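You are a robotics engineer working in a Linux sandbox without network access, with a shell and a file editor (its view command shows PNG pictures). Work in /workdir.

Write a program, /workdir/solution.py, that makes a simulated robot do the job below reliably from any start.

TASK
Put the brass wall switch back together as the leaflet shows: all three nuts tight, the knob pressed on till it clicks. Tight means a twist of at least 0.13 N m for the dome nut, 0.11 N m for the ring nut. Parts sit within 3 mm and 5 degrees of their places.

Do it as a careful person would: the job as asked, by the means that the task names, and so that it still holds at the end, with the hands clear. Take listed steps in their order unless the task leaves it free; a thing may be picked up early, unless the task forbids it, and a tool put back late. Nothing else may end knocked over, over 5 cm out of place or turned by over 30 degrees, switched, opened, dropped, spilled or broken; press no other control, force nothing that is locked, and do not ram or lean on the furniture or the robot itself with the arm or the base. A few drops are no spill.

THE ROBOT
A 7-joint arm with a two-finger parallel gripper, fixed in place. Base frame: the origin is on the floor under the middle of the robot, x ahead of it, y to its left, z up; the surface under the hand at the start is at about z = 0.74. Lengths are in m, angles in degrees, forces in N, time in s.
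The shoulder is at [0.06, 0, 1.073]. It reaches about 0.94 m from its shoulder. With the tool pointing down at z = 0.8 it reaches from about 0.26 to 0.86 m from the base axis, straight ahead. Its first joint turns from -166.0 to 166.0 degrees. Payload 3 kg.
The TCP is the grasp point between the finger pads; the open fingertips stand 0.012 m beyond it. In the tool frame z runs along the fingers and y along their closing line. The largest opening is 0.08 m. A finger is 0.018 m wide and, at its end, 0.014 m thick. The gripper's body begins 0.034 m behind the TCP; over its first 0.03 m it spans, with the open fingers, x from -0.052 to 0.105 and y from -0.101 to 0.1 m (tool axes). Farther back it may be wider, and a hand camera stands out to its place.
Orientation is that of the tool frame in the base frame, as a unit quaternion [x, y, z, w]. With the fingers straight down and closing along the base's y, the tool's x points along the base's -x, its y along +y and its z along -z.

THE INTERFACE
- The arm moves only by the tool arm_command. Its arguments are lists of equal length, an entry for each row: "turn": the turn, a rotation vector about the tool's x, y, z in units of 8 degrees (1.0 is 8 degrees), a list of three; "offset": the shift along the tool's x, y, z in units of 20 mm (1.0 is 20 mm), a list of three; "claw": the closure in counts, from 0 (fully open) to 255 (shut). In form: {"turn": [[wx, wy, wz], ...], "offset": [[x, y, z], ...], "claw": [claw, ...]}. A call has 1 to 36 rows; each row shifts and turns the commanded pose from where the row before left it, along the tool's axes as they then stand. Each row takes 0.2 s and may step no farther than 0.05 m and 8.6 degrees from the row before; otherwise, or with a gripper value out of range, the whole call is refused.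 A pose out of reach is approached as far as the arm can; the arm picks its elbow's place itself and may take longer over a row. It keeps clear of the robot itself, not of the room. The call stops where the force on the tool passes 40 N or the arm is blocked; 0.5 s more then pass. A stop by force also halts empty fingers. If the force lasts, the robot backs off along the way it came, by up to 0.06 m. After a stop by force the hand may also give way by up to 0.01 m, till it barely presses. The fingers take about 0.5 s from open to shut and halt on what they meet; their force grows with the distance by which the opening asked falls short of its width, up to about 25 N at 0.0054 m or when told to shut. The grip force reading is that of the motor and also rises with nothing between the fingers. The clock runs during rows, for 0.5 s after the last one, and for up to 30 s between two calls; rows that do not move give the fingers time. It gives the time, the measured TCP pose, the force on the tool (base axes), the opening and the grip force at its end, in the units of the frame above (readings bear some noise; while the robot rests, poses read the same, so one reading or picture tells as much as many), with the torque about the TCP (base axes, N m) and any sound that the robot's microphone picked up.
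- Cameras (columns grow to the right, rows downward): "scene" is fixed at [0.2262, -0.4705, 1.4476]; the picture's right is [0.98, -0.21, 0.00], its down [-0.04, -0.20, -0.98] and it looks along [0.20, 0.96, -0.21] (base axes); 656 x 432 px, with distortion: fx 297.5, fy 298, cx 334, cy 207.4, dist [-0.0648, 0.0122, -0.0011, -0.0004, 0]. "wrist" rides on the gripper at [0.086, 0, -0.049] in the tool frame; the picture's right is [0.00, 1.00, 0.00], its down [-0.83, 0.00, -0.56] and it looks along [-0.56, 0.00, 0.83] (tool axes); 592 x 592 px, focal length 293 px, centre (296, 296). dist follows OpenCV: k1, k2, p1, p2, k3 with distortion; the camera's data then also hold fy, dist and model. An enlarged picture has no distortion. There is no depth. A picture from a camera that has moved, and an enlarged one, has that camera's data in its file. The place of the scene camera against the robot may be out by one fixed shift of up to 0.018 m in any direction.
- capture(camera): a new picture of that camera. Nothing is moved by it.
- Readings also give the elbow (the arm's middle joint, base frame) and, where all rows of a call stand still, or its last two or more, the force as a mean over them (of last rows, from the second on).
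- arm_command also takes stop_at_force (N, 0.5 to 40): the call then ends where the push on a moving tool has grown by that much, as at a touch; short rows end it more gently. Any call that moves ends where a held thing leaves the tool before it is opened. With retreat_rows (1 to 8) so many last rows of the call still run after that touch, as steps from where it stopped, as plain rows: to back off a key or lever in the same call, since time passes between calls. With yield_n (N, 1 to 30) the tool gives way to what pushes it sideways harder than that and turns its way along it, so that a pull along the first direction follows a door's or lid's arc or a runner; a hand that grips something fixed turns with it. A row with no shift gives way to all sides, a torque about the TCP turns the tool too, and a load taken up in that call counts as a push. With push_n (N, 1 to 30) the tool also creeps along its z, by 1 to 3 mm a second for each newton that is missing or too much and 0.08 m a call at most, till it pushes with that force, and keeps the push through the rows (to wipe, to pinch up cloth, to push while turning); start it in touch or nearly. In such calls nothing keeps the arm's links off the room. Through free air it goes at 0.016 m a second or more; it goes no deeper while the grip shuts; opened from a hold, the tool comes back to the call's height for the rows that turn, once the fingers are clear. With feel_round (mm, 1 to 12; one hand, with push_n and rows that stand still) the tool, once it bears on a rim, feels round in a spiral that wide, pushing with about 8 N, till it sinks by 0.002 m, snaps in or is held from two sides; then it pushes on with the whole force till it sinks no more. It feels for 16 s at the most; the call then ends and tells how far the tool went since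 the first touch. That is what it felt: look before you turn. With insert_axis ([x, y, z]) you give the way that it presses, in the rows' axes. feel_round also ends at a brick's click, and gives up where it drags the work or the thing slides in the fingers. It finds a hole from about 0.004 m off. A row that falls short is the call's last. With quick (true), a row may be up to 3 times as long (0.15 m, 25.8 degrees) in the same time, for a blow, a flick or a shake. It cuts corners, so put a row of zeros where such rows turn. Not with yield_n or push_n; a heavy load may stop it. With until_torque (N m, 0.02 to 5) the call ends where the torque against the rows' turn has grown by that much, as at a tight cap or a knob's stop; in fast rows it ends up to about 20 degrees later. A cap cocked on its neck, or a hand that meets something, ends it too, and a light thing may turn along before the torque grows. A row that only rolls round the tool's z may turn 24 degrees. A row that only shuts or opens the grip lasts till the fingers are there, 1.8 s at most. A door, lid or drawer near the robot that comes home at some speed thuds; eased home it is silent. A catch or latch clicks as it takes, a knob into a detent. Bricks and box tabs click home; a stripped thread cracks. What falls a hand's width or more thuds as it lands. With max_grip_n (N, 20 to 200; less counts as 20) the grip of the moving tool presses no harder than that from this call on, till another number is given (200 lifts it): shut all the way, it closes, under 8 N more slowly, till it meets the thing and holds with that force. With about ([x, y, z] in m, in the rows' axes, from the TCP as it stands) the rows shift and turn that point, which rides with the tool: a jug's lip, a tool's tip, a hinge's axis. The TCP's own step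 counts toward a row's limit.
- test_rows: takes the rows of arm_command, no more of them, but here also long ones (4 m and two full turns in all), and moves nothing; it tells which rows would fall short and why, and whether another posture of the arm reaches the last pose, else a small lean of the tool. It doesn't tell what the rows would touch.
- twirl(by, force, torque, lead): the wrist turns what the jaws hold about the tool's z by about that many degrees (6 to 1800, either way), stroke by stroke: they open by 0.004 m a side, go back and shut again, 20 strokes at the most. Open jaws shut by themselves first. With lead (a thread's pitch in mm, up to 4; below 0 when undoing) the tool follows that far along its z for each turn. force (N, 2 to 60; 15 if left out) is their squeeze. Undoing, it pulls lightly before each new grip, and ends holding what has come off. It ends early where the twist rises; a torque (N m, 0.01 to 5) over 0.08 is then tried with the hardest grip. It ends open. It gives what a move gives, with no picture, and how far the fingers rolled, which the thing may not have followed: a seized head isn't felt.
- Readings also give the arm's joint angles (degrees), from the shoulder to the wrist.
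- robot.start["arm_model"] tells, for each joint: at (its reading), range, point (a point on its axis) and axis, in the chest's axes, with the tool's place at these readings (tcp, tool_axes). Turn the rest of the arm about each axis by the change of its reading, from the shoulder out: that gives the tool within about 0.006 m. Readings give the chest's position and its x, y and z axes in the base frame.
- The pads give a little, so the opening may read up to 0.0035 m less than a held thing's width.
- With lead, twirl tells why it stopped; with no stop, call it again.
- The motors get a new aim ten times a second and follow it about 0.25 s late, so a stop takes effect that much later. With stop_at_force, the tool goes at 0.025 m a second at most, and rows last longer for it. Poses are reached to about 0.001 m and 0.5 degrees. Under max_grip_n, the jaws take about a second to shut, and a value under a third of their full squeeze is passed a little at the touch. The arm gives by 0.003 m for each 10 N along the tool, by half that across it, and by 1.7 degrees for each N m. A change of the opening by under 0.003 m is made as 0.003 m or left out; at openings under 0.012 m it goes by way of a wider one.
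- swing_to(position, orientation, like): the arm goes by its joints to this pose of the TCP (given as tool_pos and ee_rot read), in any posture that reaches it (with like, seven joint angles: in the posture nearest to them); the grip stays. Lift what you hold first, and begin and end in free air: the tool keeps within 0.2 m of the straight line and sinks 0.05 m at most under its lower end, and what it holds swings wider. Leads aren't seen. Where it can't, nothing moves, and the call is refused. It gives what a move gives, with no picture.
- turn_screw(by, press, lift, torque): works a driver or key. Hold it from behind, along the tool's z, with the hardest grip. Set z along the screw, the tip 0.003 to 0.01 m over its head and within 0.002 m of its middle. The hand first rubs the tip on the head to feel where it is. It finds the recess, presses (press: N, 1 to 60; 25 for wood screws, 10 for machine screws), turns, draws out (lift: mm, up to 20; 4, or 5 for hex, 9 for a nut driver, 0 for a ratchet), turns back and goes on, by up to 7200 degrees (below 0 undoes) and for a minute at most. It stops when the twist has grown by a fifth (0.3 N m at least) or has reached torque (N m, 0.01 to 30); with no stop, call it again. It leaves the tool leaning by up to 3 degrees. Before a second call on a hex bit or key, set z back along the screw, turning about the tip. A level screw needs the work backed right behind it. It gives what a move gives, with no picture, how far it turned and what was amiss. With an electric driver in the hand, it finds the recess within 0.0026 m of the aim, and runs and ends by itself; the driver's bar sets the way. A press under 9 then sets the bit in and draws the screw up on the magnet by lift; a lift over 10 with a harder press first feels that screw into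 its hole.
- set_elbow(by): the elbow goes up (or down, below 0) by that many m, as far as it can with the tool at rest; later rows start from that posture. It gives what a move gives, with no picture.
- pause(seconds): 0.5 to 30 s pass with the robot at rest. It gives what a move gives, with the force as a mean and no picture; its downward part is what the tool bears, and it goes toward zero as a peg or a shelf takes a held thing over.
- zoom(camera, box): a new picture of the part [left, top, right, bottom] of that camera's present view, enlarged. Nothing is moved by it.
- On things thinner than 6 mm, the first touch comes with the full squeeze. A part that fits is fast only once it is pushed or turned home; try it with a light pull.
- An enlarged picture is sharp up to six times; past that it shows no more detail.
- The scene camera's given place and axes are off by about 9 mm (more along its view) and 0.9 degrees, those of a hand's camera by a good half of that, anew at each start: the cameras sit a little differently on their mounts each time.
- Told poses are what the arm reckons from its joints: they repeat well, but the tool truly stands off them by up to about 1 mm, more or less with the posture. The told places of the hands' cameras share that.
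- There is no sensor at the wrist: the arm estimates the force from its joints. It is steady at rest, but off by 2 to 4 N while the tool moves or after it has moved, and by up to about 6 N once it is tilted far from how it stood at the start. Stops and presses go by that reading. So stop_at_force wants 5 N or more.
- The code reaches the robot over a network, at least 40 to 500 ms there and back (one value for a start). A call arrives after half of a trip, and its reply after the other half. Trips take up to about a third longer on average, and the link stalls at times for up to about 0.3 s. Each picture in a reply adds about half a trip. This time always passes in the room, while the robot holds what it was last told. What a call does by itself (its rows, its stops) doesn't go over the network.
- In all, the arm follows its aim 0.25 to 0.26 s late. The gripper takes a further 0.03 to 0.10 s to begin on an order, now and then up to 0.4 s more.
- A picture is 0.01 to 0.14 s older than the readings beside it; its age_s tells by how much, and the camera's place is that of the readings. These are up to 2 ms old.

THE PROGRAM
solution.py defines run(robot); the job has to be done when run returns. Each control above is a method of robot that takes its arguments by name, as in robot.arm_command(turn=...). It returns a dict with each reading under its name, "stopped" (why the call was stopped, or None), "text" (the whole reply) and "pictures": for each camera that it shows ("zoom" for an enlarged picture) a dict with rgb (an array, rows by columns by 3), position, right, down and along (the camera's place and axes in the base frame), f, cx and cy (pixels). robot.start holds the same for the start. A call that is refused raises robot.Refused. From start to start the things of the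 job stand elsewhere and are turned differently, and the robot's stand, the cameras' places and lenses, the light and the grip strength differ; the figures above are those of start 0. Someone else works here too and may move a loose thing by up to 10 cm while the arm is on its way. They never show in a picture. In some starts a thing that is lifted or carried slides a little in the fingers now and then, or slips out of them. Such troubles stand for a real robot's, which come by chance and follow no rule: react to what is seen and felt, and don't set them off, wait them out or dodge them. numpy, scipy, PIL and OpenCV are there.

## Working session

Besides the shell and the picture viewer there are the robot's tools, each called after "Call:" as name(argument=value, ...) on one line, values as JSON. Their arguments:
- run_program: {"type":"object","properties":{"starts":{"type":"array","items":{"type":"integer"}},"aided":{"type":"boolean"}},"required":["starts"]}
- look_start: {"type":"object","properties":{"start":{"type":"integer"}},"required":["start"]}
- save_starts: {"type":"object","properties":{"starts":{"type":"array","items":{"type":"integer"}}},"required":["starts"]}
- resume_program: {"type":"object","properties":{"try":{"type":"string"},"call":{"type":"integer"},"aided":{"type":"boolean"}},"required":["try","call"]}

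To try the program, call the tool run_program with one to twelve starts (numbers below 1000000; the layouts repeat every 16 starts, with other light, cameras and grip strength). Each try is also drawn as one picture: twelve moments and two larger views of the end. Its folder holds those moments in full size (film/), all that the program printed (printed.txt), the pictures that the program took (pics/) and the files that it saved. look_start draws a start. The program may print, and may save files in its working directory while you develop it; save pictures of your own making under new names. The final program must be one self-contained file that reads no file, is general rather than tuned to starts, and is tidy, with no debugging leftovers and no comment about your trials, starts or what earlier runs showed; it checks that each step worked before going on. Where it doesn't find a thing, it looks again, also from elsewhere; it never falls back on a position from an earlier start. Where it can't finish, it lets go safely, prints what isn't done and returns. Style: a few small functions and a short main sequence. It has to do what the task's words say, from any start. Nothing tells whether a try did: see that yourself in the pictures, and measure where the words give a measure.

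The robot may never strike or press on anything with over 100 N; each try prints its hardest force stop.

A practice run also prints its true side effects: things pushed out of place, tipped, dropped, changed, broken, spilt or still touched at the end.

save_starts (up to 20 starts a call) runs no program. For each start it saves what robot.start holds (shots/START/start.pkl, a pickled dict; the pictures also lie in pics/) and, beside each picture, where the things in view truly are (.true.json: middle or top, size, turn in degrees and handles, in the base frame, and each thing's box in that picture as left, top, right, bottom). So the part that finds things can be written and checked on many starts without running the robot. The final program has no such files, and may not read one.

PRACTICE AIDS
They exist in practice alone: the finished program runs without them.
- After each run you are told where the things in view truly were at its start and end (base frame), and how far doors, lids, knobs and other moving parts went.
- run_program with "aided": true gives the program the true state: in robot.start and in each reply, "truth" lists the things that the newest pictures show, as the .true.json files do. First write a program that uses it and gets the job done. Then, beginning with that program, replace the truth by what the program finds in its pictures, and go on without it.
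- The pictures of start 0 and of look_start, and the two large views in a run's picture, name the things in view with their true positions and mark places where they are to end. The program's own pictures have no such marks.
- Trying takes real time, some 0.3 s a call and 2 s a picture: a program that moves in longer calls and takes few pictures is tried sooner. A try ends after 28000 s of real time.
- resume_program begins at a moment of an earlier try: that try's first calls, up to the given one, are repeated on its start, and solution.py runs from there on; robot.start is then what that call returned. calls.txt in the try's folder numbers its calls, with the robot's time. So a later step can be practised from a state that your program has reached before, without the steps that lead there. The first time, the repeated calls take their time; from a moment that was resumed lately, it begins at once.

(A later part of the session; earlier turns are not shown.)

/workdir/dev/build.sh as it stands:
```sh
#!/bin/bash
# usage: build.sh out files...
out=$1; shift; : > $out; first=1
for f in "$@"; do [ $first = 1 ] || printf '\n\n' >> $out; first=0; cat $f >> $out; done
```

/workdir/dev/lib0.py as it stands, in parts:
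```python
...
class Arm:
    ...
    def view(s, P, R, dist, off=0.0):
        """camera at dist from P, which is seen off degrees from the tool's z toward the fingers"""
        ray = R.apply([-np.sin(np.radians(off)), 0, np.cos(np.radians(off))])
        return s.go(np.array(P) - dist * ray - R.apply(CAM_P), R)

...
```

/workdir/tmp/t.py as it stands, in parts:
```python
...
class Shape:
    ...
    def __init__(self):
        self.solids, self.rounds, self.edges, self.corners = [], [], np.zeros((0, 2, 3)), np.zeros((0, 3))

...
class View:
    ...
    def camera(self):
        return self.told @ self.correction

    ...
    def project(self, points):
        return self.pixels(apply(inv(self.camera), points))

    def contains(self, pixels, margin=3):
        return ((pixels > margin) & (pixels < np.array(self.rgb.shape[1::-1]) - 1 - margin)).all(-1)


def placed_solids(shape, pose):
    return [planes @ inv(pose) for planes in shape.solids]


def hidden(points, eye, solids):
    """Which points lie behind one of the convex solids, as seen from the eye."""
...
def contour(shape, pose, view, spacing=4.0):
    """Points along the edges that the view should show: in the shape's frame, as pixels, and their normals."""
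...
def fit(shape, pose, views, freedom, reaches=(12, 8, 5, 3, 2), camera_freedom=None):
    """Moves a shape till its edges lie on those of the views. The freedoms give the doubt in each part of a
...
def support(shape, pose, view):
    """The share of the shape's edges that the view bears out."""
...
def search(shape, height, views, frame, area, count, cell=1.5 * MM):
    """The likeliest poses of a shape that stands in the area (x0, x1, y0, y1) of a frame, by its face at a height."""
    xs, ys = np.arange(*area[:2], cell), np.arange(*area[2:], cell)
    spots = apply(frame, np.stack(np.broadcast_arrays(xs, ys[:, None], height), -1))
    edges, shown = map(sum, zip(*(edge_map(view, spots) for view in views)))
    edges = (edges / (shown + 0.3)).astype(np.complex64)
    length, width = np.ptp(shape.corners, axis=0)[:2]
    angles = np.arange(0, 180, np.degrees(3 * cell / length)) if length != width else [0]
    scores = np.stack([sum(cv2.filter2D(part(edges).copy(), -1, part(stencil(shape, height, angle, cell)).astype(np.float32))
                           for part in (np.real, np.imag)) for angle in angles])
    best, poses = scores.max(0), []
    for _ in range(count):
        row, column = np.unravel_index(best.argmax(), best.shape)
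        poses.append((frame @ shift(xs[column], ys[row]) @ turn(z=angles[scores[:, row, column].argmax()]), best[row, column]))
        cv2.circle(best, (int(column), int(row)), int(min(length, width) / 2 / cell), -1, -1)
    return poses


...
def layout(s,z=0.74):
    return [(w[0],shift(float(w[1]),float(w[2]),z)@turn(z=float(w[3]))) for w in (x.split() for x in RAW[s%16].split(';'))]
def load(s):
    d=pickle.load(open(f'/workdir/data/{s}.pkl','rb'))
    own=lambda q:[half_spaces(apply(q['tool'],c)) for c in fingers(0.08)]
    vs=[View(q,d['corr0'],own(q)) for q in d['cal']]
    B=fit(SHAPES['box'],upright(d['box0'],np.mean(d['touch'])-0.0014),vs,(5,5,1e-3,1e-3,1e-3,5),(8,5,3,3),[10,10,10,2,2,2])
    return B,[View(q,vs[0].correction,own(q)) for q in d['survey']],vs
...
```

```bash
cd /workdir; python3 - <<'E'
import pickle
st=pickle.load(open('shots/0/start.pkl','rb'))
for j in st['arm_model']['joints'] if 'joints' in st['arm_model'] else [st['arm_model']]: print(j)
print({k:v for k,v in st.items() if k not in('pictures','arm_model','text')})
E
cat > src/10_geometry.py <<'E'
MM = 0.001


def shift(x=0.0, y=0.0, z=0.0):
    pose = np.eye(4)
    pose[:3, 3] = x, y, z
    return pose


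def turn(x=0.0, y=0.0, z=0.0):
    """The pose of a rotation vector, in degrees."""
    pose = np.eye(4)
    pose[:3, :3] = cv2.Rodrigues(np.radians([x, y, z], dtype=float))[0]
    return pose


def nudge(step):
    """The pose of a small step: a shift in mm and a rotation vector in degrees."""
    return shift(*np.multiply(step[:3], MM)) @ turn(*step[3:])


def step_between(start, end):
    """The step, as nudge takes it, that leads from one pose to another."""
    change = inv(start) @ end
    return np.r_[change[:3, 3] / MM, Rotation.from_matrix(change[:3, :3]).as_rotvec(degrees=True)]


def apply(pose, points):
    return np.asarray(points) @ pose[:3, :3].T + pose[:3, 3]


def heading(pose):
    return np.degrees(np.arctan2(pose[1, 0], pose[0, 0]))


def wrap(angle, period=360.0):
    return (angle + period / 2) % period - period / 2


def upright(pose, z):
    return shift(*pose[:2, 3], z) @ turn(z=heading(pose))


def lattice(xs, ys, z):
    return np.stack(np.broadcast_arrays(xs, ys[:, None], z), -1)


def rectangle(length, width, z, x=0.0):
    return MM * np.array([[x + i * length / 2, j * width / 2, z] for i, j in ((1, 1), (-1, 1), (-1, -1), (1, -1))])


def circle(diameter, z, x=0.0, y=0.0):
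    angles = np.linspace(0, 2 * np.pi, 24, endpoint=False)
    return MM * np.c_[x + diameter / 2 * np.cos(angles), y + diameter / 2 * np.sin(angles), np.full(24, z)]


def sides(corners):
    return np.stack([corners, np.roll(corners, -1, 0)], 1)


def half_spaces(corners):
    return np.unique(ConvexHull(corners).equations.round(7), axis=0)


class Shape:
    """A rigid thing as convex solids, the edges that show on it and points on its surface. Its origin is the
    middle of its foot; measures are given in mm."""

    def __init__(self):
        self.solids, self.rounds, self.edges, self.points = [], [], np.zeros((0, 2, 3)), np.zeros((0, 3))

    def solid(self, corners, points):
        self.solids.append(half_spaces(corners))
        self.points = np.vstack([self.points, corners, points])
        return self

    def marks(self, *loops):
        self.edges = np.concatenate([self.edges] + [sides(loop) for loop in loops])
        return self

    def block(self, length, width, bottom, top, taper=0.0):
        low, high = rectangle(length, width, bottom), rectangle(length - 2 * taper, width - 2 * taper, top)
        self.edges = np.concatenate([self.edges, np.stack([low, high], 1)])
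        xs, ys = (np.linspace(-half, half, int(half / 0.003) + 2) for half in high[0, :2])
        return self.marks(low, high).solid(np.vstack([low, high]), lattice(xs, ys, top * MM).reshape(-1, 3))

    def turned(self, *profile, x=0.0):
        """A round solid from its (diameter, height) pairs."""
        self.rounds.append(np.vstack([circle(diameter, z, x) for diameter, z in profile]))
        return self.solid(self.rounds[-1], self.rounds[-1].mean(0))
E
cat > src/20_parts.py <<'E'
STUDS = (-76.0, 76.0)
WINDOWS = (-46.5, -15.5, 15.5, 46.5)


def module():
    return Shape().block(22, 34, 1, 20).block(27, 42, 20, 28)


def strip(thickness):
    return Shape().block(176, 58, 0, thickness).marks(*(circle(6, thickness, x) for x in STUDS))


def back_box():
    box = Shape().block(220, 100, 0, 13.4).block(176.3, 58.2, 15.3, 41.8).marks(rectangle(170, 53, 42.7))
    for x in STUDS:
        box.turned((5, 42), (5, 68), (3, 70), x=x).marks(*(circle(7.3, 15, np.sign(x) * 98, y) for y in (-38, 38)))
    return box


def leaflet():
    face = MM * np.array([[210, 0, 1], [-210, 0, 1], [-210, 138, 264], [210, 138, 264]])
    points = np.linspace(np.linspace(face[0], face[1], 36), np.linspace(face[3], face[2], 36), 26).reshape(-1, 3)
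    return Shape().marks(face).solid(np.vstack([face, face + (0, 2 * MM, -MM)]), points)


SHAPES = {
    "box": back_box(),
    "leaflet": leaflet(),
    "grid": strip(8).marks(*(rectangle(23, 35, 8, x) for x in WINDOWS)),
    "plate": strip(12).marks(*(rectangle(17.4, 29.4, 12, x) for x in WINDOWS[:2]),
                             circle(11.4, 12, WINDOWS[2]), circle(13.4, 12, WINDOWS[3])),
    "rocker": module().block(16, 28, 28, 34.3).block(16, 28, 34.3, 37.5, taper=2),
    "dimmer": module().turned((10, 28), (10, 37), (8.5, 38)).turned((6, 38), (6, 50), (4, 51)),
    "lamp": module().turned((12, 28), (12, 33.7), (8, 36.5)).marks(circle(8, 36.5)),
    "dome": Shape().turned((17.7, 0), (17.7, 8.5), (17, 10.2), (15.5, 11.7), (13, 13), (9.6, 14.1), (5.6, 14.8), (1.2, 15)),
    "ring": Shape().turned((17.5, 0), (17.5, 8)).marks(circle(17.3, 8), circle(10.6, 7.6)),
    "knob": Shape().turned((26.8, 0), (26.8, 17), (24, 20)).marks(circle(24, 20)),
}

# The outline by which each thing is sought, and its colour there against the table's.
FACES = {
    "box": (rectangle(220, 100, 13.4), (0.62, 0.72, 0.9)),
    "grid": (rectangle(176, 58, 8), (0.91, 0.98, 1.1)),
    "plate": (rectangle(176, 58, 12), (0.76, 0.71, 0.52)),
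    "rocker": (rectangle(27, 42, 28), (1.2, 1.26, 1.4)),
    "lamp": (rectangle(27, 42, 28), (1.03, 0.66, 0.7)),
    "dimmer": (rectangle(27, 42, 28), (0.62, 0.66, 0.75)),
    "knob": (circle(24, 20), (0.62, 0.66, 0.75)),
    "dome": (circle(17.7, 8.5), (0.87, 0.81, 0.6)),
    "ring": (circle(17.3, 8), (0.84, 0.89, 0.98)),
}
E
cat > src/35_search.py <<'E'
def edge_map(view, spots):
    """The view's edges on a lattice of spots, as complex numbers (the angle is twice the edge's own, the size tends
    to 1 with its contrast), and where it shows the spots steeply and clear."""
    pixels, eye = view.project(spots), view.camera[:3, 3]
    plan = cv2.GaussianBlur(cv2.remap(view.tones, pixels.astype(np.float32), None, cv2.INTER_LINEAR), (0, 0), 0.8)
    down, across = np.gradient(plan, axis=(0, 1))
    edges = ((across + 1j * down) ** 2).sum(2)
    sparse = spots[1::3, 1::3]
    clear = ~hidden(sparse.reshape(-1, 3), eye, view.blockers).reshape(sparse.shape[:2])
    shown = cv2.resize(clear.astype(np.uint8), edges.shape[::-1], interpolation=cv2.INTER_NEAREST)
    shown &= view.contains(pixels) & (eye[2] - spots[..., 2] > 0.6 * norm(eye - spots, axis=2))
    return shown * edges / (abs(edges) + 0.05), shown


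def stencil(kind, angle, cell):
    """The edges of a thing's face, turned by an angle, in the form of edge_map."""
    outline, edges = FACES[kind][0], SHAPES[kind].edges
    edges = np.concatenate([sides(outline), edges[(abs(edges[..., 2] - outline[0, 2]) < 0.5 * MM).all(1)]])
    edges = apply(turn(z=angle), edges)[..., :2] / cell
    half = int(abs(edges).max()) + 1
    pattern = np.zeros((2 * half + 1, 2 * half + 1), np.complex64)
    for start, end in edges:
        run = complex(*(end - start))
        spots = np.rint(np.linspace(start, end, int(abs(run)) + 2)).astype(int) + half
        pattern[spots[:, 1], spots[:, 0]] = -run ** 2 / abs(run) ** 2
    return pattern / abs(pattern).sum()


def tones_at(view, points):
    pixels = view.project(points)
    shown = view.contains(pixels) & ~hidden(points, view.camera[:3, 3], view.blockers)
    return np.median(view.tones[tuple(pixels[shown].round().astype(int).T[::-1])], 0) if shown.mean() > 0.3 else None


def likeness(kind, pose, views):
    """How well the colour just inside a thing's outline, against the table round it, fits its kind (0 to 1)."""
    outline, tint = FACES[kind]
    rim = np.linspace(outline, np.roll(outline, 1, 0), 48 // len(outline), endpoint=False).reshape(-1, 3)
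    inside = apply(pose, rim * np.r_[1 - 2.5 * MM / abs(rim).max(0)[:2], 1])
    around = apply(pose, np.vstack([circle(size, 0) for size in (90, 140, 200, 260)]))
    pairs = [(tones_at(view, inside), tones_at(view, around)) for view in views]
    ratios = [own / table for own, table in pairs if own is not None and table is not None]
    if not ratios:
        return 0.0
    off = np.log(np.median(ratios, 0) / tint)
    print_tint.append(np.median(ratios, 0))
    return float(np.exp(-(off.mean() / 0.4) ** 2 - (off.std() / 0.12) ** 2))


print_tint = []


def search(kind, views, frame, area, count, taken=(), cell=1.5 * MM):
    """The poses at which a thing's face best fits the edges in an area (x0, x1, y0, y1) of a frame, with their
    scores. Taken are the outlines of places where it can't be."""
    outline = FACES[kind][0]
    xs, ys = np.arange(*area[:2], cell), np.arange(*area[2:], cell)
    edges, shown = map(sum, zip(*(edge_map(view, apply(frame, lattice(xs, ys, outline[0, 2]))) for view in views)))
    edges = (edges / (shown + 0.3)).astype(np.complex64)
    length, width = sorted(np.ptp(outline, axis=0)[:2])[::-1]
    angles = np.arange(0, 360 if kind == "plate" else 180, np.degrees(3 * cell / length)) if len(outline) == 4 else [0]
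    scores = np.stack([sum(cv2.filter2D(part(edges).copy(), -1, part(stencil(kind, angle, cell)).copy())
                           for part in (np.real, np.imag)) for angle in angles])
    best, found = scores.max(0), []
    for corners in taken:
        cv2.fillPoly(best, [((apply(inv(frame), corners)[:, :2] - area[::2]) / cell).astype(np.int32)], -1)
    for _ in range(count):
        row, column = np.unravel_index(best.argmax(), best.shape)
        found.append((frame @ shift(xs[column], ys[row]) @ turn(z=angles[scores[:, row, column].argmax()]), best[row, column]))
        cv2.circle(best, (int(column), int(row)), int(width * 0.8 / cell), -1, -1)
    return found
E
cat > dev/t6.py <<'E'
import time
AREA=(-.46,.46,-.24,.16)
for s in range(16):
    B,sv,_=load(s); sv=sv[:6]; t0=time.time()
    for v in sv: v.blockers+=placed_solids(SHAPES['box'],B)
    S=SHAPES['leaflet']
    c=[fit(S,B@shift(x,y),sv,(30,30,.01,.01,.01,3),(16,10,5,3)) for x in(-.06,-.02,.02,.06) for y in (.115,.145)]
    su=[np.mean([support(S,T,v) for v in sv]) for T in c]; L=c[np.argmax(su)]
    print(s,'leaflet',step_between(B,L)[[0,1,5]],step_between(L,layout(s)[-1][1])[[0,1,5]],np.sort(su)[::-1][:4],end=' ')
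    for v in sv: v.blockers+=placed_solids(S,L)
    taken=[apply(B,FACES['box'][0]),apply(L,rectangle(430,400,0)+(0,.195,0))]; out=[]
    for k,n in dict(grid=1,plate=1,rocker=2,lamp=1,dimmer=1,knob=1,dome=2,ring=1).items():
        c=sorted([(sc*likeness(k,T,sv),T) for T,sc in search(k,sv,B,AREA,12,taken)],key=lambda c:-c[0])
        for sc,T in c[:n]:
            T=fit(SHAPES[k],T,sv,(3,3,.01,.01,.01,5 if len(FACES[k][0])==4 else .01),(3,2)); taken.append(apply(T,FACES[k][0]*1.2))
            d,P=min(((norm((T-P)[:2,3]),P) for kk,P in layout(s) if kk==k),key=lambda x:x[0]); a=wrap(heading(T)-heading(P),360 if k=='plate' else 180)
            if d>.006 or (len(FACES[k][0])==4 and abs(a)>4): out.append(f'BAD {k} {d*1000:.0f} {a:.0f}')
        out.append('%s %.2f/%.2f'%(k[:2],c[n-1][0],c[n][0]))
    print(' '.join(out),round(time.time()-t0))
E
sed -i "s/shape.corners/shape.points/; s/\.corners/.points/" src/50_box.py; dev/build.sh tmp/t.py src/[0-4]* dev/layouts.py dev/t6.py; python3 tmp/t.py
```

```text
{'at': [64.22, -4.11, 1.49, 121.87, 0.12, 62.23, 65.61], 'range': [[-164.0, 164.0], [-99.0, 99.0], [-164.0, 164.0], [6.0, 174.0], [-164.0, 164.0], [-33.0, 179.0], [-209.0, 119.0]], 'point': [[0.06, 0.0, 0.0], [0.06, 0.0, 0.0], [0.0502, -0.0204, 0.3152], [0.084, 0.0546, 0.3211], [0.2398, 0.3993, 0.2152], [0.2398, 0.3993, 0.2152], [0.2761, 0.4794, 0.1082]], 'axis': [[0.0, 0.0, 1.0], [-0.9005, 0.4349, 0.0], [-0.0311, -0.0645, 0.9974], [-0.9115, 0.4114, -0.0019], [0.3648, 0.8061, -0.4659], [-0.9111, 0.4123, 0.0], [0.0, 0.0, -1.0]], 'slides': [False, False, False, False, False, False, False], 'tcp': [0.2761, 0.4794, 0.0082], 'tool_axes': [[-1.0, -0.0008, 0.0], [-0.0008, 1.0, 0.0], [0.0, 0.0, -1.0]]}
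{'stopped': None, 'clock': 0.0, 'tool_pos': [0.2758, 0.4796, 1.0812], 'ee_rot': [-0.001, 1.0, 0.0, 0.0], 'wrist_force': [0.0, 0.0, 0.0], 'torque': [0.0, 0.0, 0.0], 'grip_width': 0.08, 'gripper_force': 0.1, 'joint angles': [64.2, -4.1, 1.5, 121.9, 0.1, 62.2, 65.6], 'elbow': [0.0838, 0.0552, 1.3939], 'chest position': [0.0002, 0.0001, 1.0729], 'chest axes': [[1.0, 0.0004, 0.0], [-0.0004, 1.0, 0.0], [0.0, 0.0, 1.0]]}
0 leaflet [ -3.18 127.79   0.51] [ 0.13 94.21 -0.29] [0.84 0.71 0.63 0.63] gr 0.69/0.33 pl 0.61/0.36 ro 0.49/0.24 la 0.69/0.06 di 0.67/0.18 kn 0.74/0.18 do 0.39/0.17 ri 0.49/0.26 14
1 leaflet [ 10.31 143.83  -0.19] [-10.08  94.41   0.02] [0.77 0.71 0.65 0.61] gr 0.77/0.37 pl 0.48/0.26 BAD rocker 4 11 ro 0.38/0.22 la 0.70/0.06 di 0.46/0.32 kn 0.68/0.21 BAD dome 9 -45 do 0.45/0.06 ri 0.45/0.19 14
2 leaflet [-47.55 118.99   0.37] [ 0.31 94.56 -0.44] [0.8  0.65 0.55 0.52] gr 0.69/0.35 pl 0.63/0.26 ro 0.50/0.25 la 0.73/0.03 di 0.53/0.38 kn 0.71/0.27 do 0.38/0.09 ri 0.41/0.22 14
3 leaflet [ -7.8  143.82   0.56] [ 5.97 95.94  0.01] [0.7  0.67 0.61 0.55] gr 0.75/0.37 pl 0.63/0.33 BAD rocker 572 33 ro 0.22/0.14 la 0.69/0.04 di 0.57/0.35 kn 0.70/0.26 BAD dome 7 89 BAD dome 7 89 do 0.23/0.07 ri 0.48/0.21 14
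4 leaflet [ -7.94 143.75   0.4 ] [ 7.43 95.4  -0.08] [0.68 0.68 0.59 0.58] gr 0.70/0.37 pl 0.70/0.40 BAD rocker 302 -54 ro 0.20/0.14 la 0.67/0.05 di 0.65/0.41 kn 0.50/0.31 do 0.42/0.13 ri 0.68/0.18 14
5 leaflet [ -9.53 144.05   0.11] [10.38 94.88 -0.08] [0.71 0.69 0.58 0.57] gr 0.72/0.35 pl 0.64/0.42 ro 0.48/0.21 la 0.75/0.07 di 0.69/0.22 kn 0.51/0.18 do 0.52/0.18 ri 0.47/0.20 14
6 leaflet [ -9.21 143.74   1.25] [10.47 94.56 -0.51] [0.47 0.45 0.36 0.36] gr 0.68/0.40 pl 0.61/0.36 BAD rocker 445 23 ro 0.24/0.13 la 0.72/0.05 di 0.70/0.26 kn 0.66/0.22 do 0.40/0.20 ri 0.66/0.29 14
7 leaflet [-20.45 139.67   0.7 ] [ 0.29 94.76  0.26] [0.78 0.65 0.55 0.5 ] gr 0.75/0.38 pl 0.67/0.30 ro 0.51/0.22 la 0.68/0.08 di 0.70/0.20 kn 0.66/0.18 BAD dome 9 -45 do 0.38/0.08 ri 0.66/0.22 13
8 leaflet [  0.04 143.81  -0.17] [ 0.19 95.97  0.01] [0.85 0.85 0.6  0.58] gr 0.74/0.40 pl 0.70/0.38 BAD rocker 628 -72 ro 0.21/0.11 la 0.77/0.10 di 0.70/0.26 kn 0.69/0.17 do 0.47/0.09 ri 0.64/0.26 14
9 leaflet [ -8.02 143.79  -0.14] [ 7.77 95.17  0.04] [0.65 0.65 0.63 0.58] gr 0.73/0.40 pl 0.64/0.26 ro 0.34/0.22 la 0.63/0.04 di 0.65/0.25 kn 0.60/0.20 do 0.56/0.13 ri 0.65/0.27 14
10 leaflet [ -0.05 143.86   0.22] [ 1.01 94.33 -0.11] [0.87 0.87 0.56 0.56] gr 0.72/0.39 pl 0.65/0.30 ro 0.46/0.23 la 0.65/0.03 di 0.62/0.18 kn 0.70/0.17 do 0.48/0.12 ri 0.67/0.32 14
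11 leaflet [  0.01 143.63  -0.11] [ 0.18 95.16  0.03] [0.88 0.88 0.62 0.59] gr 0.77/0.39 pl 0.54/0.34 ro 0.51/0.22 la 0.56/0.03 di 0.63/0.28 kn 0.61/0.35 do 0.24/0.23 ri 0.72/0.29 15
12 leaflet [-60.8  110.02   1.36] [ 0.15 95.31  0.36] [0.85 0.57 0.55 0.55] gr 0.70/0.35 pl 0.72/0.39 ro 0.47/0.20 la 0.72/0.06 di 0.69/0.25 kn 0.72/0.18 do 0.29/0.13 ri 0.56/0.17 14
13 leaflet [  7.02 136.85   0.37] [ 4.01 94.96 -0.16] [0.67 0.53 0.45 0.44] gr 0.68/0.33 pl 0.67/0.39 ro 0.45/0.22 la 0.73/0.08 di 0.63/0.27 kn 0.59/0.16 BAD dome 11 -44 do 0.41/0.20 ri 0.64/0.22 14
14 leaflet [-22.58 134.27  -2.12] [ 0.23 95.07  0.11] [0.87 0.87 0.62 0.61] gr 0.74/0.38 pl 0.69/0.41 ro 0.49/0.20 la 0.73/0.06 di 0.70/0.26 kn 0.68/0.21 do 0.39/0.13 ri 0.73/0.29 15
15 leaflet [ -0.03 143.3   -0.48] [ 1.96 96.4  -0.  ] [0.82 0.67 0.56 0.54] gr 0.76/0.43 pl 0.68/0.42 ro 0.43/0.18 la 0.67/0.05 di 0.66/0.26 kn 0.71/0.19 do 0.37/0.09 ri 0.63/0.26 15
```

```bash
cd /workdir; cat > dev/t7.py <<'E'
rows=[]
for s,k,i in [(3,'rocker',0),(4,'rocker',0),(8,'rocker',0),(1,'rocker',0),(1,'dome',1),(3,'dome',0),(7,'dome',1),(13,'dome',1),(11,'dome',0)]:
    B,sv,_=load(s); sv=sv[:6]; T=[P for kk,P in layout(s) if kk==k][i]; S=SHAPES[k]; ims=[]
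    for v in sv:
        u=v.project(T[:3,3]+(0,0,.012))
        if v.contains(u,10) and u[1]<400:
            r=32 if k=='rocker' else 20; im=cv2.resize(cv2.getRectSubPix(v.rgb,(2*r,2*r),tuple(u.round())),(200,200),interpolation=cv2.INTER_CUBIC)
            for p in contour(S,T,v,3)[1]: cv2.circle(im,tuple(((p-u.round()+r)*100/r).astype(int)),1,(0,255,0),-1)
            ims.append(im)
    c=search(k,sv,T,(-.02,.02,-.02,.02),1)[0]; print(s,k,step_between(T,c[0])[[0,1,5]],c[1],likeness(k,T,sv),print_tint[-1])
    rows.append(np.vstack((ims+[np.zeros((200,200,3),np.uint8)]*4)[:4]))
cv2.imwrite('tmp/m.png',np.hstack(rows)[...,::-1])
E
dev/build.sh tmp/t.py src/[0-4]* dev/layouts.py dev/t7.py; python3 tmp/t.py
```

```text
3 rocker [-20.    -8.    85.94] 0.2932563 0.9797836704812551 [1.13 1.19 1.34]
4 rocker [ -9.5  -12.5  178.03] 0.27375928 0.9989130092714468 [1.21 1.28 1.41]
8 rocker [19.    2.5  92.08] 0.2740068 0.9834786269026838 [1.18 1.23 1.33]
1 rocker [-3.5  -8.    6.14] 0.33960846 0.9961075210749585 [1.18 1.26 1.4 ]
1 dome [ 1.  -0.5  0. ] 0.557366 0.9909402745256997 [0.84 0.79 0.58]
3 dome [7. 1. 0.] 0.5280626 0.7517854304421274 [0.84 0.8  0.67]
7 dome [5.5 7.  0. ] 0.5621556 0.9444884194530843 [0.82 0.76 0.54]
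13 dome [ 2.5 11.5  0. ] 0.3983616 0.8707503743055811 [0.91 0.87 0.68]
11 dome [-0.5  1.   0. ] 0.4827801 0.9998369144094175 [0.87 0.81 0.6 ]
```

View /workdir/tmp/m.png

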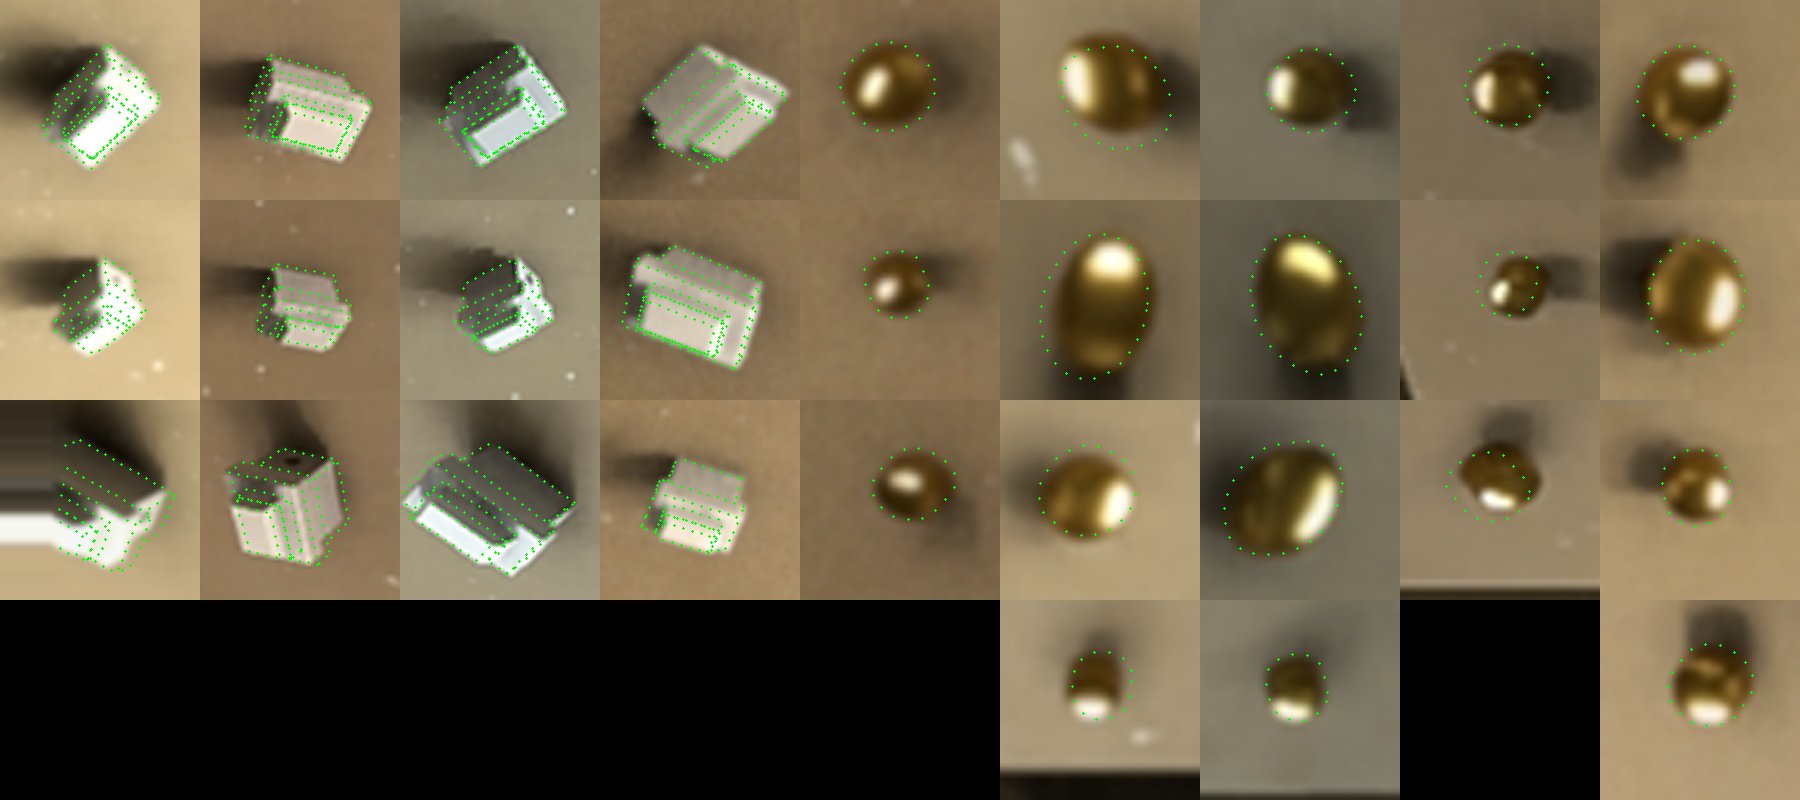

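```bash
cd /workdir; python3 - <<'E'
s=open('src/20_parts.py').read()
s=s[:s.index('# The outline by which')]+'''# The height at which each thing's colour is sought, and that colour against the table's.
COLOURS = {
    "box": (13, (0.62, 0.72, 0.9)),
    "grid": (8, (0.91, 0.98, 1.1)),
    "plate": (12, (0.76, 0.71, 0.52)),
    "rocker": (28, (1.2, 1.26, 1.4)),
    "lamp": (24, (1.03, 0.66, 0.7)),
    "dimmer": (24, (0.62, 0.66, 0.75)),
    "knob": (15, (0.62, 0.66, 0.75)),
    "dome": (8, (0.87, 0.81, 0.6)),
    "ring": (6, (0.8, 0.85, 0.94)),
}
'''
open('src/20_parts.py','w').write(s)
E
cat > src/35_search.py <<'E'
def colour_spots(kind, views, frame, area, count, taken=(), cell=2 * MM):
    """The places in an area (x0, x1, y0, y1) of a frame that most have a thing's colour, and how much they have it.
    Taken are the points of things that are known."""
    height, tint = COLOURS[kind]
    xs, ys = np.arange(*area[:2], cell), np.arange(*area[2:], cell)
    spots, tint = apply(frame, lattice(xs, ys, height * MM)), np.log(tint)
    likeness, seen = np.zeros(spots.shape[:2]), 0.2
    for view in views:
        pixels, eye = view.project(spots), view.camera[:3, 3]
        shown = view.contains(pixels) & (eye[2] - spots[..., 2] > 0.6 * norm(eye - spots, axis=2))
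        shown[shown] = ~hidden(spots[shown], eye, view.blockers)
        if shown.any():
            tones = np.log(cv2.remap(view.tones, pixels.astype(np.float32), None, cv2.INTER_LINEAR)[shown])
            off = tones - np.median(tones, 0) - tint
            likeness[shown] += np.exp(-(off.mean(1) / 0.35) ** 2 - off.var(1) / tint.var() * 3)
            seen = seen + shown
    likeness = likeness / seen
    for points in taken:
        corners = ((apply(inv(frame), points)[:, :2] - area[::2]) / cell).astype(np.int32)
        cv2.fillConvexPoly(likeness, cv2.convexHull(corners), 0)
    radius = norm(SHAPES[kind].points[:, :2], axis=1).max() / cell
    likeness, found = cv2.GaussianBlur(likeness, (0, 0), radius / 2), []
    for _ in range(count):
        row, column = np.unravel_index(likeness.argmax(), likeness.shape)
        found.append((frame @ shift(xs[column], ys[row]), likeness[row, column]))
        cv2.circle(likeness, (int(column), int(row)), int(radius + 5), 0, -1)
    return found


def match(shape, pose, views, span, angles, cell=1.5 * MM):
    """Tries all level shifts within a span, at each of the angles, and gives the pose whose edges fit best."""
    steps = np.arange(-span, span + cell / 2, cell)
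    moves = lattice(steps, steps, 0).reshape(-1, 3)
    scores = np.zeros((len(angles), len(moves)))
    for view in views:
        if not view.contains(view.project(pose[:3, 3])):
            continue
        scale = cell * view.focal / norm((view.camera - pose)[:3, 3])
        down, across = np.gradient(cv2.GaussianBlur(view.tones, (0, 0), scale / 2), 1 / scale, axis=(0, 1))
        edges = ((across + 1j * down) ** 2).sum(2)
        edges = np.dstack([edges.real, edges.imag]) / (abs(edges)[..., None] + 0.05)
        for row, angle in zip(scores, angles):
            turned = turn(z=angle) @ upright(pose, 0) if False else pose @ turn(z=angle)
            points, _, normals = contour(shape, turned, view, 2 * scale)
            if len(points):
                local = apply(inv(view.camera) @ turned, points)[:, None] + moves @ view.camera[:3, :3]
                found = cv2.remap(edges.astype(np.float32), view.pixels(local).astype(np.float32), None, cv2.INTER_LINEAR)
                row += np.einsum("ijk,ik->j", found, np.c_[normals[:, 0] ** 2 - normals[:, 1] ** 2, 2 * normals.prod(1)]) / len(points)
    angle, move = np.unravel_index(scores.argmax(), scores.shape)
    return shift(*moves[move]) @ pose @ turn(z=angles[angle])
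E
cat > dev/t6.py <<'E'
import time,sys
AREA=(-.46,.46,-.24,.16)
for s in map(int,sys.argv[1:]) if sys.argv[1:] else range(16):
    B,sv,_=load(s); sv=sv[:6]; t0=time.time()
    for v in sv: v.blockers=placed_solids(SHAPES['box'],B)[:2]
    S=SHAPES['leaflet']
    c=[fit(S,B@shift(x,y),sv,(30,30,.01,.01,.01,3),(16,10,5,3)) for x in(-.06,-.02,.02,.06) for y in (.115,.145)]
    su=[np.mean([support(S,T,v) for v in sv]) for T in c]; L=c[np.argmax(su)]
    for v in sv: v.blockers+=placed_solids(S,L)
    taken=[apply(B,SHAPES['box'].points*1.04),apply(L,S.points)]; out=[]
    for k,n in dict(grid=1,plate=1,rocker=2,lamp=1,dimmer=1,knob=1,dome=2,ring=1).items():
        c=colour_spots(k,sv,B,AREA,n+2,taken); tr=[P for kk,P in layout(s) if kk==k]
        d=[min(norm((T-P)[:2,3]) for P in tr)*1000 for T,_ in c]
        out.append('%s %.2f/%.2f '%(k[:2],c[n-1][1],c[n][1])+','.join('%.0f'%x for x in d[:n]))
        for P in tr: taken.append(apply(P,SHAPES[k].points*1.15))
    print(s,' | '.join(out),round(time.time()-t0))
E
dev/build.sh tmp/t.py src/[0-4]* dev/layouts.py dev/t6.py; python3 tmp/t.py
```

```text
0 gr 0.28/0.17 4 | pl 0.35/0.17 9 | ro 0.46/0.34 4,5 | la 0.53/0.17 3 | di 0.47/0.33 0 | kn 0.71/0.22 2 | do 0.45/0.14 1,3 | ri 0.30/0.23 6 2
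1 gr 0.30/0.21 8 | pl 0.26/0.19 8 | ro 0.58/0.38 7,5 | la 0.47/0.17 3 | di 0.46/0.34 1 | kn 0.72/0.23 1 | do 0.39/0.11 5,3 | ri 0.54/0.46 301 2
2 gr 0.30/0.20 13 | pl 0.33/0.16 9 | ro 0.54/0.31 6,5 | la 0.44/0.13 2 | di 0.45/0.35 2 | kn 0.72/0.17 1 | do 0.52/0.10 3,4 | ri 0.42/0.40 305 2
3 gr 0.30/0.18 2 | pl 0.32/0.16 1 | ro 0.47/0.37 4,8 | la 0.47/0.18 8 | di 0.43/0.33 2 | kn 0.71/0.19 2 | do 0.39/0.09 3,3 | ri 0.38/0.35 318 2
4 gr 0.30/0.17 5 | pl 0.31/0.16 12 | ro 0.44/0.35 6,6 | la 0.48/0.17 2 | di 0.48/0.36 2 | kn 0.63/0.35 4 | do 0.49/0.11 4,1 | ri 0.38/0.37 425 2
5 gr 0.29/0.16 3 | pl 0.30/0.15 4 | ro 0.47/0.37 7,6 | la 0.45/0.11 1 | di 0.46/0.38 1 | kn 0.74/0.20 1 | do 0.48/0.16 3,2 | ri 0.34/0.31 4 2
6 gr 0.29/0.16 2 | pl 0.39/0.20 11 | ro 0.57/0.43 5,6 | la 0.45/0.13 4 | di 0.49/0.36 3 | kn 0.75/0.19 3 | do 0.54/0.17 2,2 | ri 0.37/0.32 254 2
7 gr 0.30/0.19 1 | pl 0.33/0.23 3 | ro 0.51/0.33 5,5 | la 0.51/0.20 6 | di 0.51/0.31 1 | kn 0.65/0.18 1 | do 0.41/0.10 3,5 | ri 0.42/0.23 4 2
8 gr 0.29/0.22 17 | pl 0.36/0.19 7 | ro 0.43/0.37 6,9 | la 0.50/0.18 4 | di 0.50/0.34 2 | kn 0.71/0.16 3 | do 0.54/0.14 2,2 | ri 0.33/0.27 6 2
9 gr 0.31/0.26 7 | pl 0.34/0.18 11 | ro 0.52/0.36 7,5 | la 0.49/0.24 9 | di 0.45/0.37 3 | kn 0.71/0.22 3 | do 0.59/0.13 1,2 | ri 0.44/0.38 313 2
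10 gr 0.30/0.16 1 | pl 0.34/0.20 24 | ro 0.49/0.37 7,4 | la 0.42/0.12 1 | di 0.51/0.34 2 | kn 0.73/0.19 1 | do 0.56/0.11 4,4 | ri 0.39/0.24 5 2
11 gr 0.29/0.20 12 | pl 0.31/0.16 15 | ro 0.54/0.34 3,5 | la 0.42/0.15 5 | di 0.51/0.26 1 | kn 0.55/0.21 2 | do 0.40/0.12 4,6 | ri 0.39/0.24 5 2
12 gr 0.30/0.17 6 | pl 0.36/0.27 6 | ro 0.46/0.30 5,7 | la 0.47/0.17 4 | di 0.51/0.34 2 | kn 0.73/0.29 2 | do 0.47/0.13 2,3 | ri 0.32/0.30 6 2
13 gr 0.29/0.19 11 | pl 0.36/0.18 16 | ro 0.48/0.34 3,1 | la 0.46/0.11 2 | di 0.45/0.36 3 | kn 0.75/0.44 1 | do 0.50/0.20 4,6 | ri 0.53/0.50 412 2
14 gr 0.29/0.16 3 | pl 0.36/0.18 14 | ro 0.47/0.31 3,6 | la 0.53/0.15 5 | di 0.48/0.32 1 | kn 0.67/0.16 1 | do 0.46/0.11 3,2 | ri 0.37/0.21 5 2
15 gr 0.29/0.17 5 | pl 0.33/0.17 10 | ro 0.48/0.35 12,5 | la 0.49/0.16 1 | di 0.51/0.33 3 | kn 0.71/0.22 2 | do 0.46/0.09 1,2 | ri 0.39/0.27 4 2
```

```bash
cd /workdir; sed -i 's/turned = turn(z=angle) @ upright(pose, 0) if False else pose @ turn(z=angle)/turned = pose @ turn(z=angle)/' src/35_search.py; cat >> src/35_search.py <<'E'


def pin_down(kind, pose, views, span=18 * MM):
    """The pose of a thing that stands near a place, however it is turned, and how well the views bear it out."""
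    shape = SHAPES[kind]
    length, width = np.ptp(shape.points, axis=0)[:2]
    angles = [0] if length == width else np.arange(0, 360 if kind == "plate" else 180, np.degrees(7 * MM / max(length, width)))
    pose = match(shape, pose, views, span, angles, 2 * MM if length > 0.1 else 1.5 * MM)
    reach = 2.5 * MM * max(view.focal / norm((view.camera - pose)[:3, 3]) for view in views)
    pose = fit(shape, pose, views, (3, 3, 0.01, 0.01, 0.01, 0.01 if length == width else 5), np.geomspace(max(reach, 4), 2, 4).round())
    shares = [support(shape, pose, view) for view in views]
    return pose, np.mean([share for share in shares if share] or [0])
E
cat > dev/t6.py <<'E'
import time,sys
AREA=(-.46,.46,-.24,.16)
for s in map(int,sys.argv[1:]) if sys.argv[1:] else range(16):
    B,sv,_=load(s); sv=sv[:6]; t0=time.time()
    for v in sv: v.blockers=placed_solids(SHAPES['box'],B)[:2]
    S=SHAPES['leaflet']
    c=[fit(S,B@shift(x,y),sv,(30,30,.01,.01,.01,3),(16,10,5,3)) for x in(-.06,-.02,.02,.06) for y in (.115,.145)]
    su=[np.mean([support(S,T,v) for v in sv]) for T in c]; L=c[np.argmax(su)]
    for v in sv: v.blockers+=placed_solids(S,L)
    taken=[apply(B,SHAPES['box'].points*1.04),apply(L,S.points)]; out=[]
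    for k,n in dict(grid=1,plate=1,rocker=2,lamp=1,dimmer=1,knob=1,dome=2,ring=1).items():
        c=[(*pin_down(k,T,sv,.03 if k in('grid','plate') else .015),sc) for T,sc in colour_spots(k,sv,B,AREA,n+(9 if k=='ring' else 0 if k in ('grid','plate') else 1),taken)]; tr=[P for kk,P in layout(s) if kk==k]
        c.sort(key=lambda c:-c[1]*c[2]); c.append((None,0,0))
        out.append('%s %.2f*%.2f/%.2f*%.2f'%(k[:2],*c[n-1][1:],*c[n][1:]))
        for T,_,_ in c[:n]:
            taken.append(apply(T,SHAPES[k].points*1.15))
            d,P=min(((norm((T-P)[:2,3]),P) for P in tr),key=lambda x:x[0]); a=wrap(heading(T)-heading(P),360 if k=='plate' else 180)
            if d>.005 or (k not in('dome','ring','knob') and abs(a)>4): out.append(f'BAD {k} {d*1000:.0f} {a:.0f}')
    print(s,' '.join(out),round(time.time()-t0),flush=True)
E
dev/build.sh tmp/t.py src/[0-4]* dev/layouts.py dev/t6.py; export OMP_NUM_THREADS=1; (python3 tmp/t.py 0 1 2 3 4 5 6 7 > tmp/o1 & python3 tmp/t.py 8 9 10 11 12 13 14 15 > tmp/o2; wait); cat tmp/o1 tmp/o2
```

```text
0 gr 0.96*0.28/0.00*0.00 pl 0.92*0.35/0.00*0.00 ro 0.68*0.46/0.22*0.34 la 0.83*0.53/0.56*0.17 di 0.84*0.47/0.41*0.33 kn 0.97*0.71/0.54*0.22 do 0.80*0.49/0.39*0.14 ri 0.54*0.30/0.58*0.23 15
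1 gr 0.92*0.30/0.00*0.00 pl 0.83*0.26/0.00*0.00 ro 0.72*0.58/0.34*0.38 la 0.84*0.47/0.51*0.17 di 0.82*0.46/0.52*0.34 kn 0.88*0.72/0.45*0.23 do 0.89*0.39/0.82*0.11 ri 0.56*0.56/0.69*0.37 BAD ring 311 -45 17
2 gr 0.95*0.30/0.00*0.00 pl 0.96*0.33/0.00*0.00 ro 0.68*0.58/0.28*0.31 la 0.83*0.44/0.29*0.13 di 0.86*0.45/0.41*0.35 kn 0.91*0.72/0.48*0.17 do 0.68*0.54/0.29*0.10 ri 0.73*0.30/0.42*0.42 15
3 gr 0.83*0.30/0.00*0.00 pl 0.83*0.32/0.00*0.00 ro 0.59*0.47/0.33*0.37 la 0.80*0.47/0.41*0.18 di 0.69*0.43/0.35*0.33 kn 0.90*0.71/0.40*0.19 do 0.82*0.39/0.30*0.09 ri 0.63*0.34/0.57*0.29 20
4 gr 0.96*0.30/0.00*0.00 pl 0.92*0.31/0.00*0.00 ro 0.70*0.44/0.26*0.35 la 0.87*0.48/0.42*0.17 di 0.79*0.48/0.42*0.36 kn 1.00*0.63/0.56*0.35 do 0.84*0.49/0.37*0.11 ri 0.61*0.36/0.45*0.37 BAD ring 421 -45 20
5 gr 0.93*0.29/0.00*0.00 pl 0.93*0.30/0.00*0.00 ro 0.74*0.48/0.33*0.37 la 0.82*0.45/0.23*0.11 di 0.81*0.46/0.41*0.38 kn 0.93*0.74/0.42*0.20 do 0.81*0.53/0.82*0.16 ri 0.65*0.34/0.56*0.29 16
6 gr 0.73*0.29/0.00*0.00 pl 0.81*0.39/0.00*0.00 ro 0.58*0.58/0.29*0.43 BAD rocker 7 1 la 0.87*0.45/0.53*0.13 di 0.85*0.49/0.38*0.36 kn 0.81*0.75/0.41*0.19 do 0.70*0.60/0.92*0.17 ri 0.53*0.32/0.59*0.28 18
7 gr 0.91*0.30/0.00*0.00 pl 0.88*0.33/0.00*0.00 ro 0.75*0.51/0.27*0.33 la 0.89*0.51/0.53*0.20 di 0.89*0.51/0.43*0.31 kn 0.91*0.65/0.38*0.18 do 0.91*0.41/0.60*0.10 ri 0.51*0.42/0.49*0.22 18
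8 gr 0.91*0.29/0.00*0.00 pl 0.94*0.36/0.00*0.00 ro 0.77*0.43/0.28*0.37 la 0.85*0.50/0.50*0.18 di 0.88*0.50/0.38*0.34 kn 0.95*0.71/0.40*0.16 do 0.77*0.54/0.42*0.14 ri 0.70*0.28/0.66*0.21 BAD ring 416 -45 19
9 gr 0.94*0.31/0.00*0.00 pl 0.90*0.34/0.00*0.00 ro 0.70*0.52/0.28*0.36 la 0.86*0.49/0.54*0.24 di 0.86*0.45/0.42*0.37 kn 0.97*0.71/0.38*0.18 do 0.67*0.61/0.36*0.13 ri 0.62*0.47/0.55*0.38 BAD ring 305 -45 18
10 gr 0.93*0.30/0.00*0.00 pl 0.83*0.34/0.00*0.00 ro 0.74*0.49/0.23*0.37 la 0.81*0.42/0.31*0.12 di 0.77*0.51/0.36*0.34 kn 0.94*0.73/0.35*0.19 do 0.80*0.56/0.35*0.11 ri 0.43*0.39/0.42*0.23 19
11 gr 0.94*0.29/0.00*0.00 pl 0.86*0.31/0.00*0.00 ro 0.66*0.55/0.16*0.34 la 0.80*0.42/0.40*0.15 di 0.77*0.51/0.44*0.26 kn 0.91*0.55/0.43*0.21 do 0.96*0.40/0.88*0.12 ri 0.45*0.39/0.55*0.24 20
12 gr 0.96*0.30/0.00*0.00 pl 0.92*0.36/0.00*0.00 ro 0.69*0.46/0.26*0.30 la 0.85*0.47/0.54*0.17 di 0.93*0.51/0.45*0.34 kn 0.97*0.73/0.31*0.26 do 0.96*0.47/0.96*0.13 ri 0.39*0.32/0.42*0.28 16
13 gr 0.92*0.29/0.00*0.00 pl 0.82*0.36/0.00*0.00 ro 0.74*0.48/0.28*0.34 la 0.88*0.46/0.43*0.11 di 0.76*0.45/0.44*0.36 kn 0.84*0.75/0.38*0.44 do 0.73*0.56/0.88*0.20 ri 0.57*0.49/0.49*0.48 BAD ring 408 -44 17
14 gr 0.94*0.29/0.00*0.00 pl 0.87*0.36/0.00*0.00 ro 0.76*0.47/0.35*0.31 la 0.86*0.53/0.26*0.15 di 0.88*0.48/0.44*0.32 kn 0.96*0.67/0.42*0.16 do 0.77*0.46/0.38*0.11 ri 0.37*0.37/0.46*0.21 18
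15 gr 0.91*0.29/0.00*0.00 pl 0.96*0.33/0.00*0.00 ro 0.69*0.48/0.25*0.35 la 0.82*0.49/0.45*0.16 di 0.80*0.51/0.39*0.33 kn 0.88*0.71/0.37*0.22 do 0.84*0.46/0.59*0.09 ri 0.64*0.32/0.35*0.39 BAD ring 503 -45 19
```

```bash
cd /workdir; python3 - <<'E'
s=open('dev/t6.py').read()
s=s.replace("            taken.append(apply(T,SHAPES[k].points*1.15))\n","            taken.append(apply(T,SHAPES[k].points*1.15)); l,w,h=np.ptp(SHAPES[k].points,axis=0)/MM+3\n            for v in sv: v.blockers.append(half_spaces(apply(T,np.vstack([rectangle(l,w,0),rectangle(l,w,h)]))))\n")
s=s.replace("out.append(f'BAD {k} {d*1000:.0f} {a:.0f}')","out.append(f'BAD {k} {d*1000:.0f} {a:.0f} {step_between(B,T)[:2]}')")
s=s.replace("        out.append('%s %.2f*","        if k in('ring','dome'): out.append('%s %.2f*")
open('dev/t6.py','w').write(s)
E
dev/build.sh tmp/t.py src/[0-4]* dev/layouts.py dev/t6.py; export OMP_NUM_THREADS=1; (python3 tmp/t.py 0 1 2 3 4 5 6 7 > tmp/o1 & python3 tmp/t.py 8 9 10 11 12 13 14 15 > tmp/o2; wait); cat tmp/o1 tmp/o2
```

```text
0 do 0.80*0.49/0.39*0.14 ri 0.54*0.31/0.60*0.24 15
1 do 0.89*0.39/0.82*0.11 ri 0.69*0.37/0.62*0.24 19
2 do 0.68*0.54/0.29*0.10 ri 0.73*0.30/0.73*0.13 18
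3 do 0.82*0.39/0.30*0.08 ri 0.63*0.34/0.57*0.29 19
4 do 0.84*0.49/0.37*0.11 ri 0.45*0.37/0.59*0.16 19
5 do 0.81*0.53/0.82*0.15 ri 0.65*0.34/0.53*0.25 18
6 BAD rocker 7 1 [-353.57 -113.76] do 0.70*0.59/0.92*0.17 ri 0.53*0.33/0.55*0.27 20
7 do 0.91*0.40/0.49*0.09 ri 0.51*0.42/0.52*0.16 18
8 do 0.77*0.54/0.39*0.13 ri 0.34*0.34/0.72*0.14 19
9 do 0.67*0.61/0.36*0.12 ri 0.55*0.39/0.52*0.23 19
10 do 0.80*0.56/0.07*0.10 ri 0.40*0.39/0.67*0.12 22
11 do 0.96*0.40/0.88*0.12 ri 0.47*0.39/0.55*0.25 18
12 do 0.96*0.47/0.96*0.13 ri 0.39*0.33/0.83*0.12 16
13 do 0.73*0.56/0.88*0.20 ri 0.40*0.35/0.92*0.15 19
14 do 0.77*0.46/0.38*0.10 ri 0.37*0.38/0.57*0.12 20
15 do 0.84*0.46/0.46*0.08 ri 0.46*0.38/0.58*0.19 20
```

```bash
cd /workdir; cat > dev/t7.py <<'E'
AREA=(-.46,.46,-.24,.16); cols=[]
for s in (0,3,4,5,6,8,11,13):
    B,sv,_=load(s); sv=sv[:6]; S=SHAPES['ring']; L=layout(s)[-1][1]@shift(0,-.095)
    taken=[apply(B,SHAPES['box'].points*1.04),apply(L,SHAPES['leaflet'].points)]
    for v in sv: v.blockers=placed_solids(SHAPES['box'],B)[:2]+placed_solids(SHAPES['leaflet'],L)
    for k,T in layout(s)[:-1]:
        if k!='ring':
            taken.append(apply(T,SHAPES[k].points*1.15)); l,w,h=np.ptp(SHAPES[k].points,axis=0)/MM+3
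            for v in sv: v.blockers.append(half_spaces(apply(T,np.vstack([rectangle(l,w,0),rectangle(l,w,h)]))))
    c=[(*pin_down('ring',T,sv,.015),sc) for T,sc in colour_spots('ring',sv,B,AREA,6,taken)]; c.sort(key=lambda c:-c[1]*c[2])
    for T,su,sc in c[:2]:
        ims=[]
        for v in sv:
            u=v.project(T[:3,3]+(0,0,.004))
            if v.contains(u,10) and u[1]<400:
                r=20; im=cv2.resize(cv2.getRectSubPix(v.rgb,(2*r,2*r),tuple(u.round())),(120,120),interpolation=cv2.INTER_CUBIC)
                for p in contour(S,T,v,5)[1]: cv2.circle(im,tuple(((p-u.round()+r)*60/r).astype(int)),1,(0,255,0),-1)
                ims.append(im)
        cols.append(np.vstack((ims+[np.zeros((120,120,3),np.uint8)]*4)[:4])); print(s,step_between(B,T)[:2],end=';')
cv2.imwrite('tmp/m.png',np.hstack(cols)[...,::-1])
E
dev/build.sh tmp/t.py src/[0-4]* dev/layouts.py dev/t7.py; python3 tmp/t.py
```

```text
0 [135.2  18.2];0 [135.14  18.24];3 [-63.85 100.79];3 [202.97 150.25];4 [ 66.39 -69.94];4 [ 66.4  -69.87];5 [179.04  63.38];5 [179.11  63.32];6 [-123.48 -133.44];6 [202.14 150.79];8 [ 69.66 -93.76];8 [-133.88  133.36];11 [ 116.25 -158.29];11 [-203.71  150.22];13 [ 135.86 -171.59];13 [-196.07  141.31];
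```

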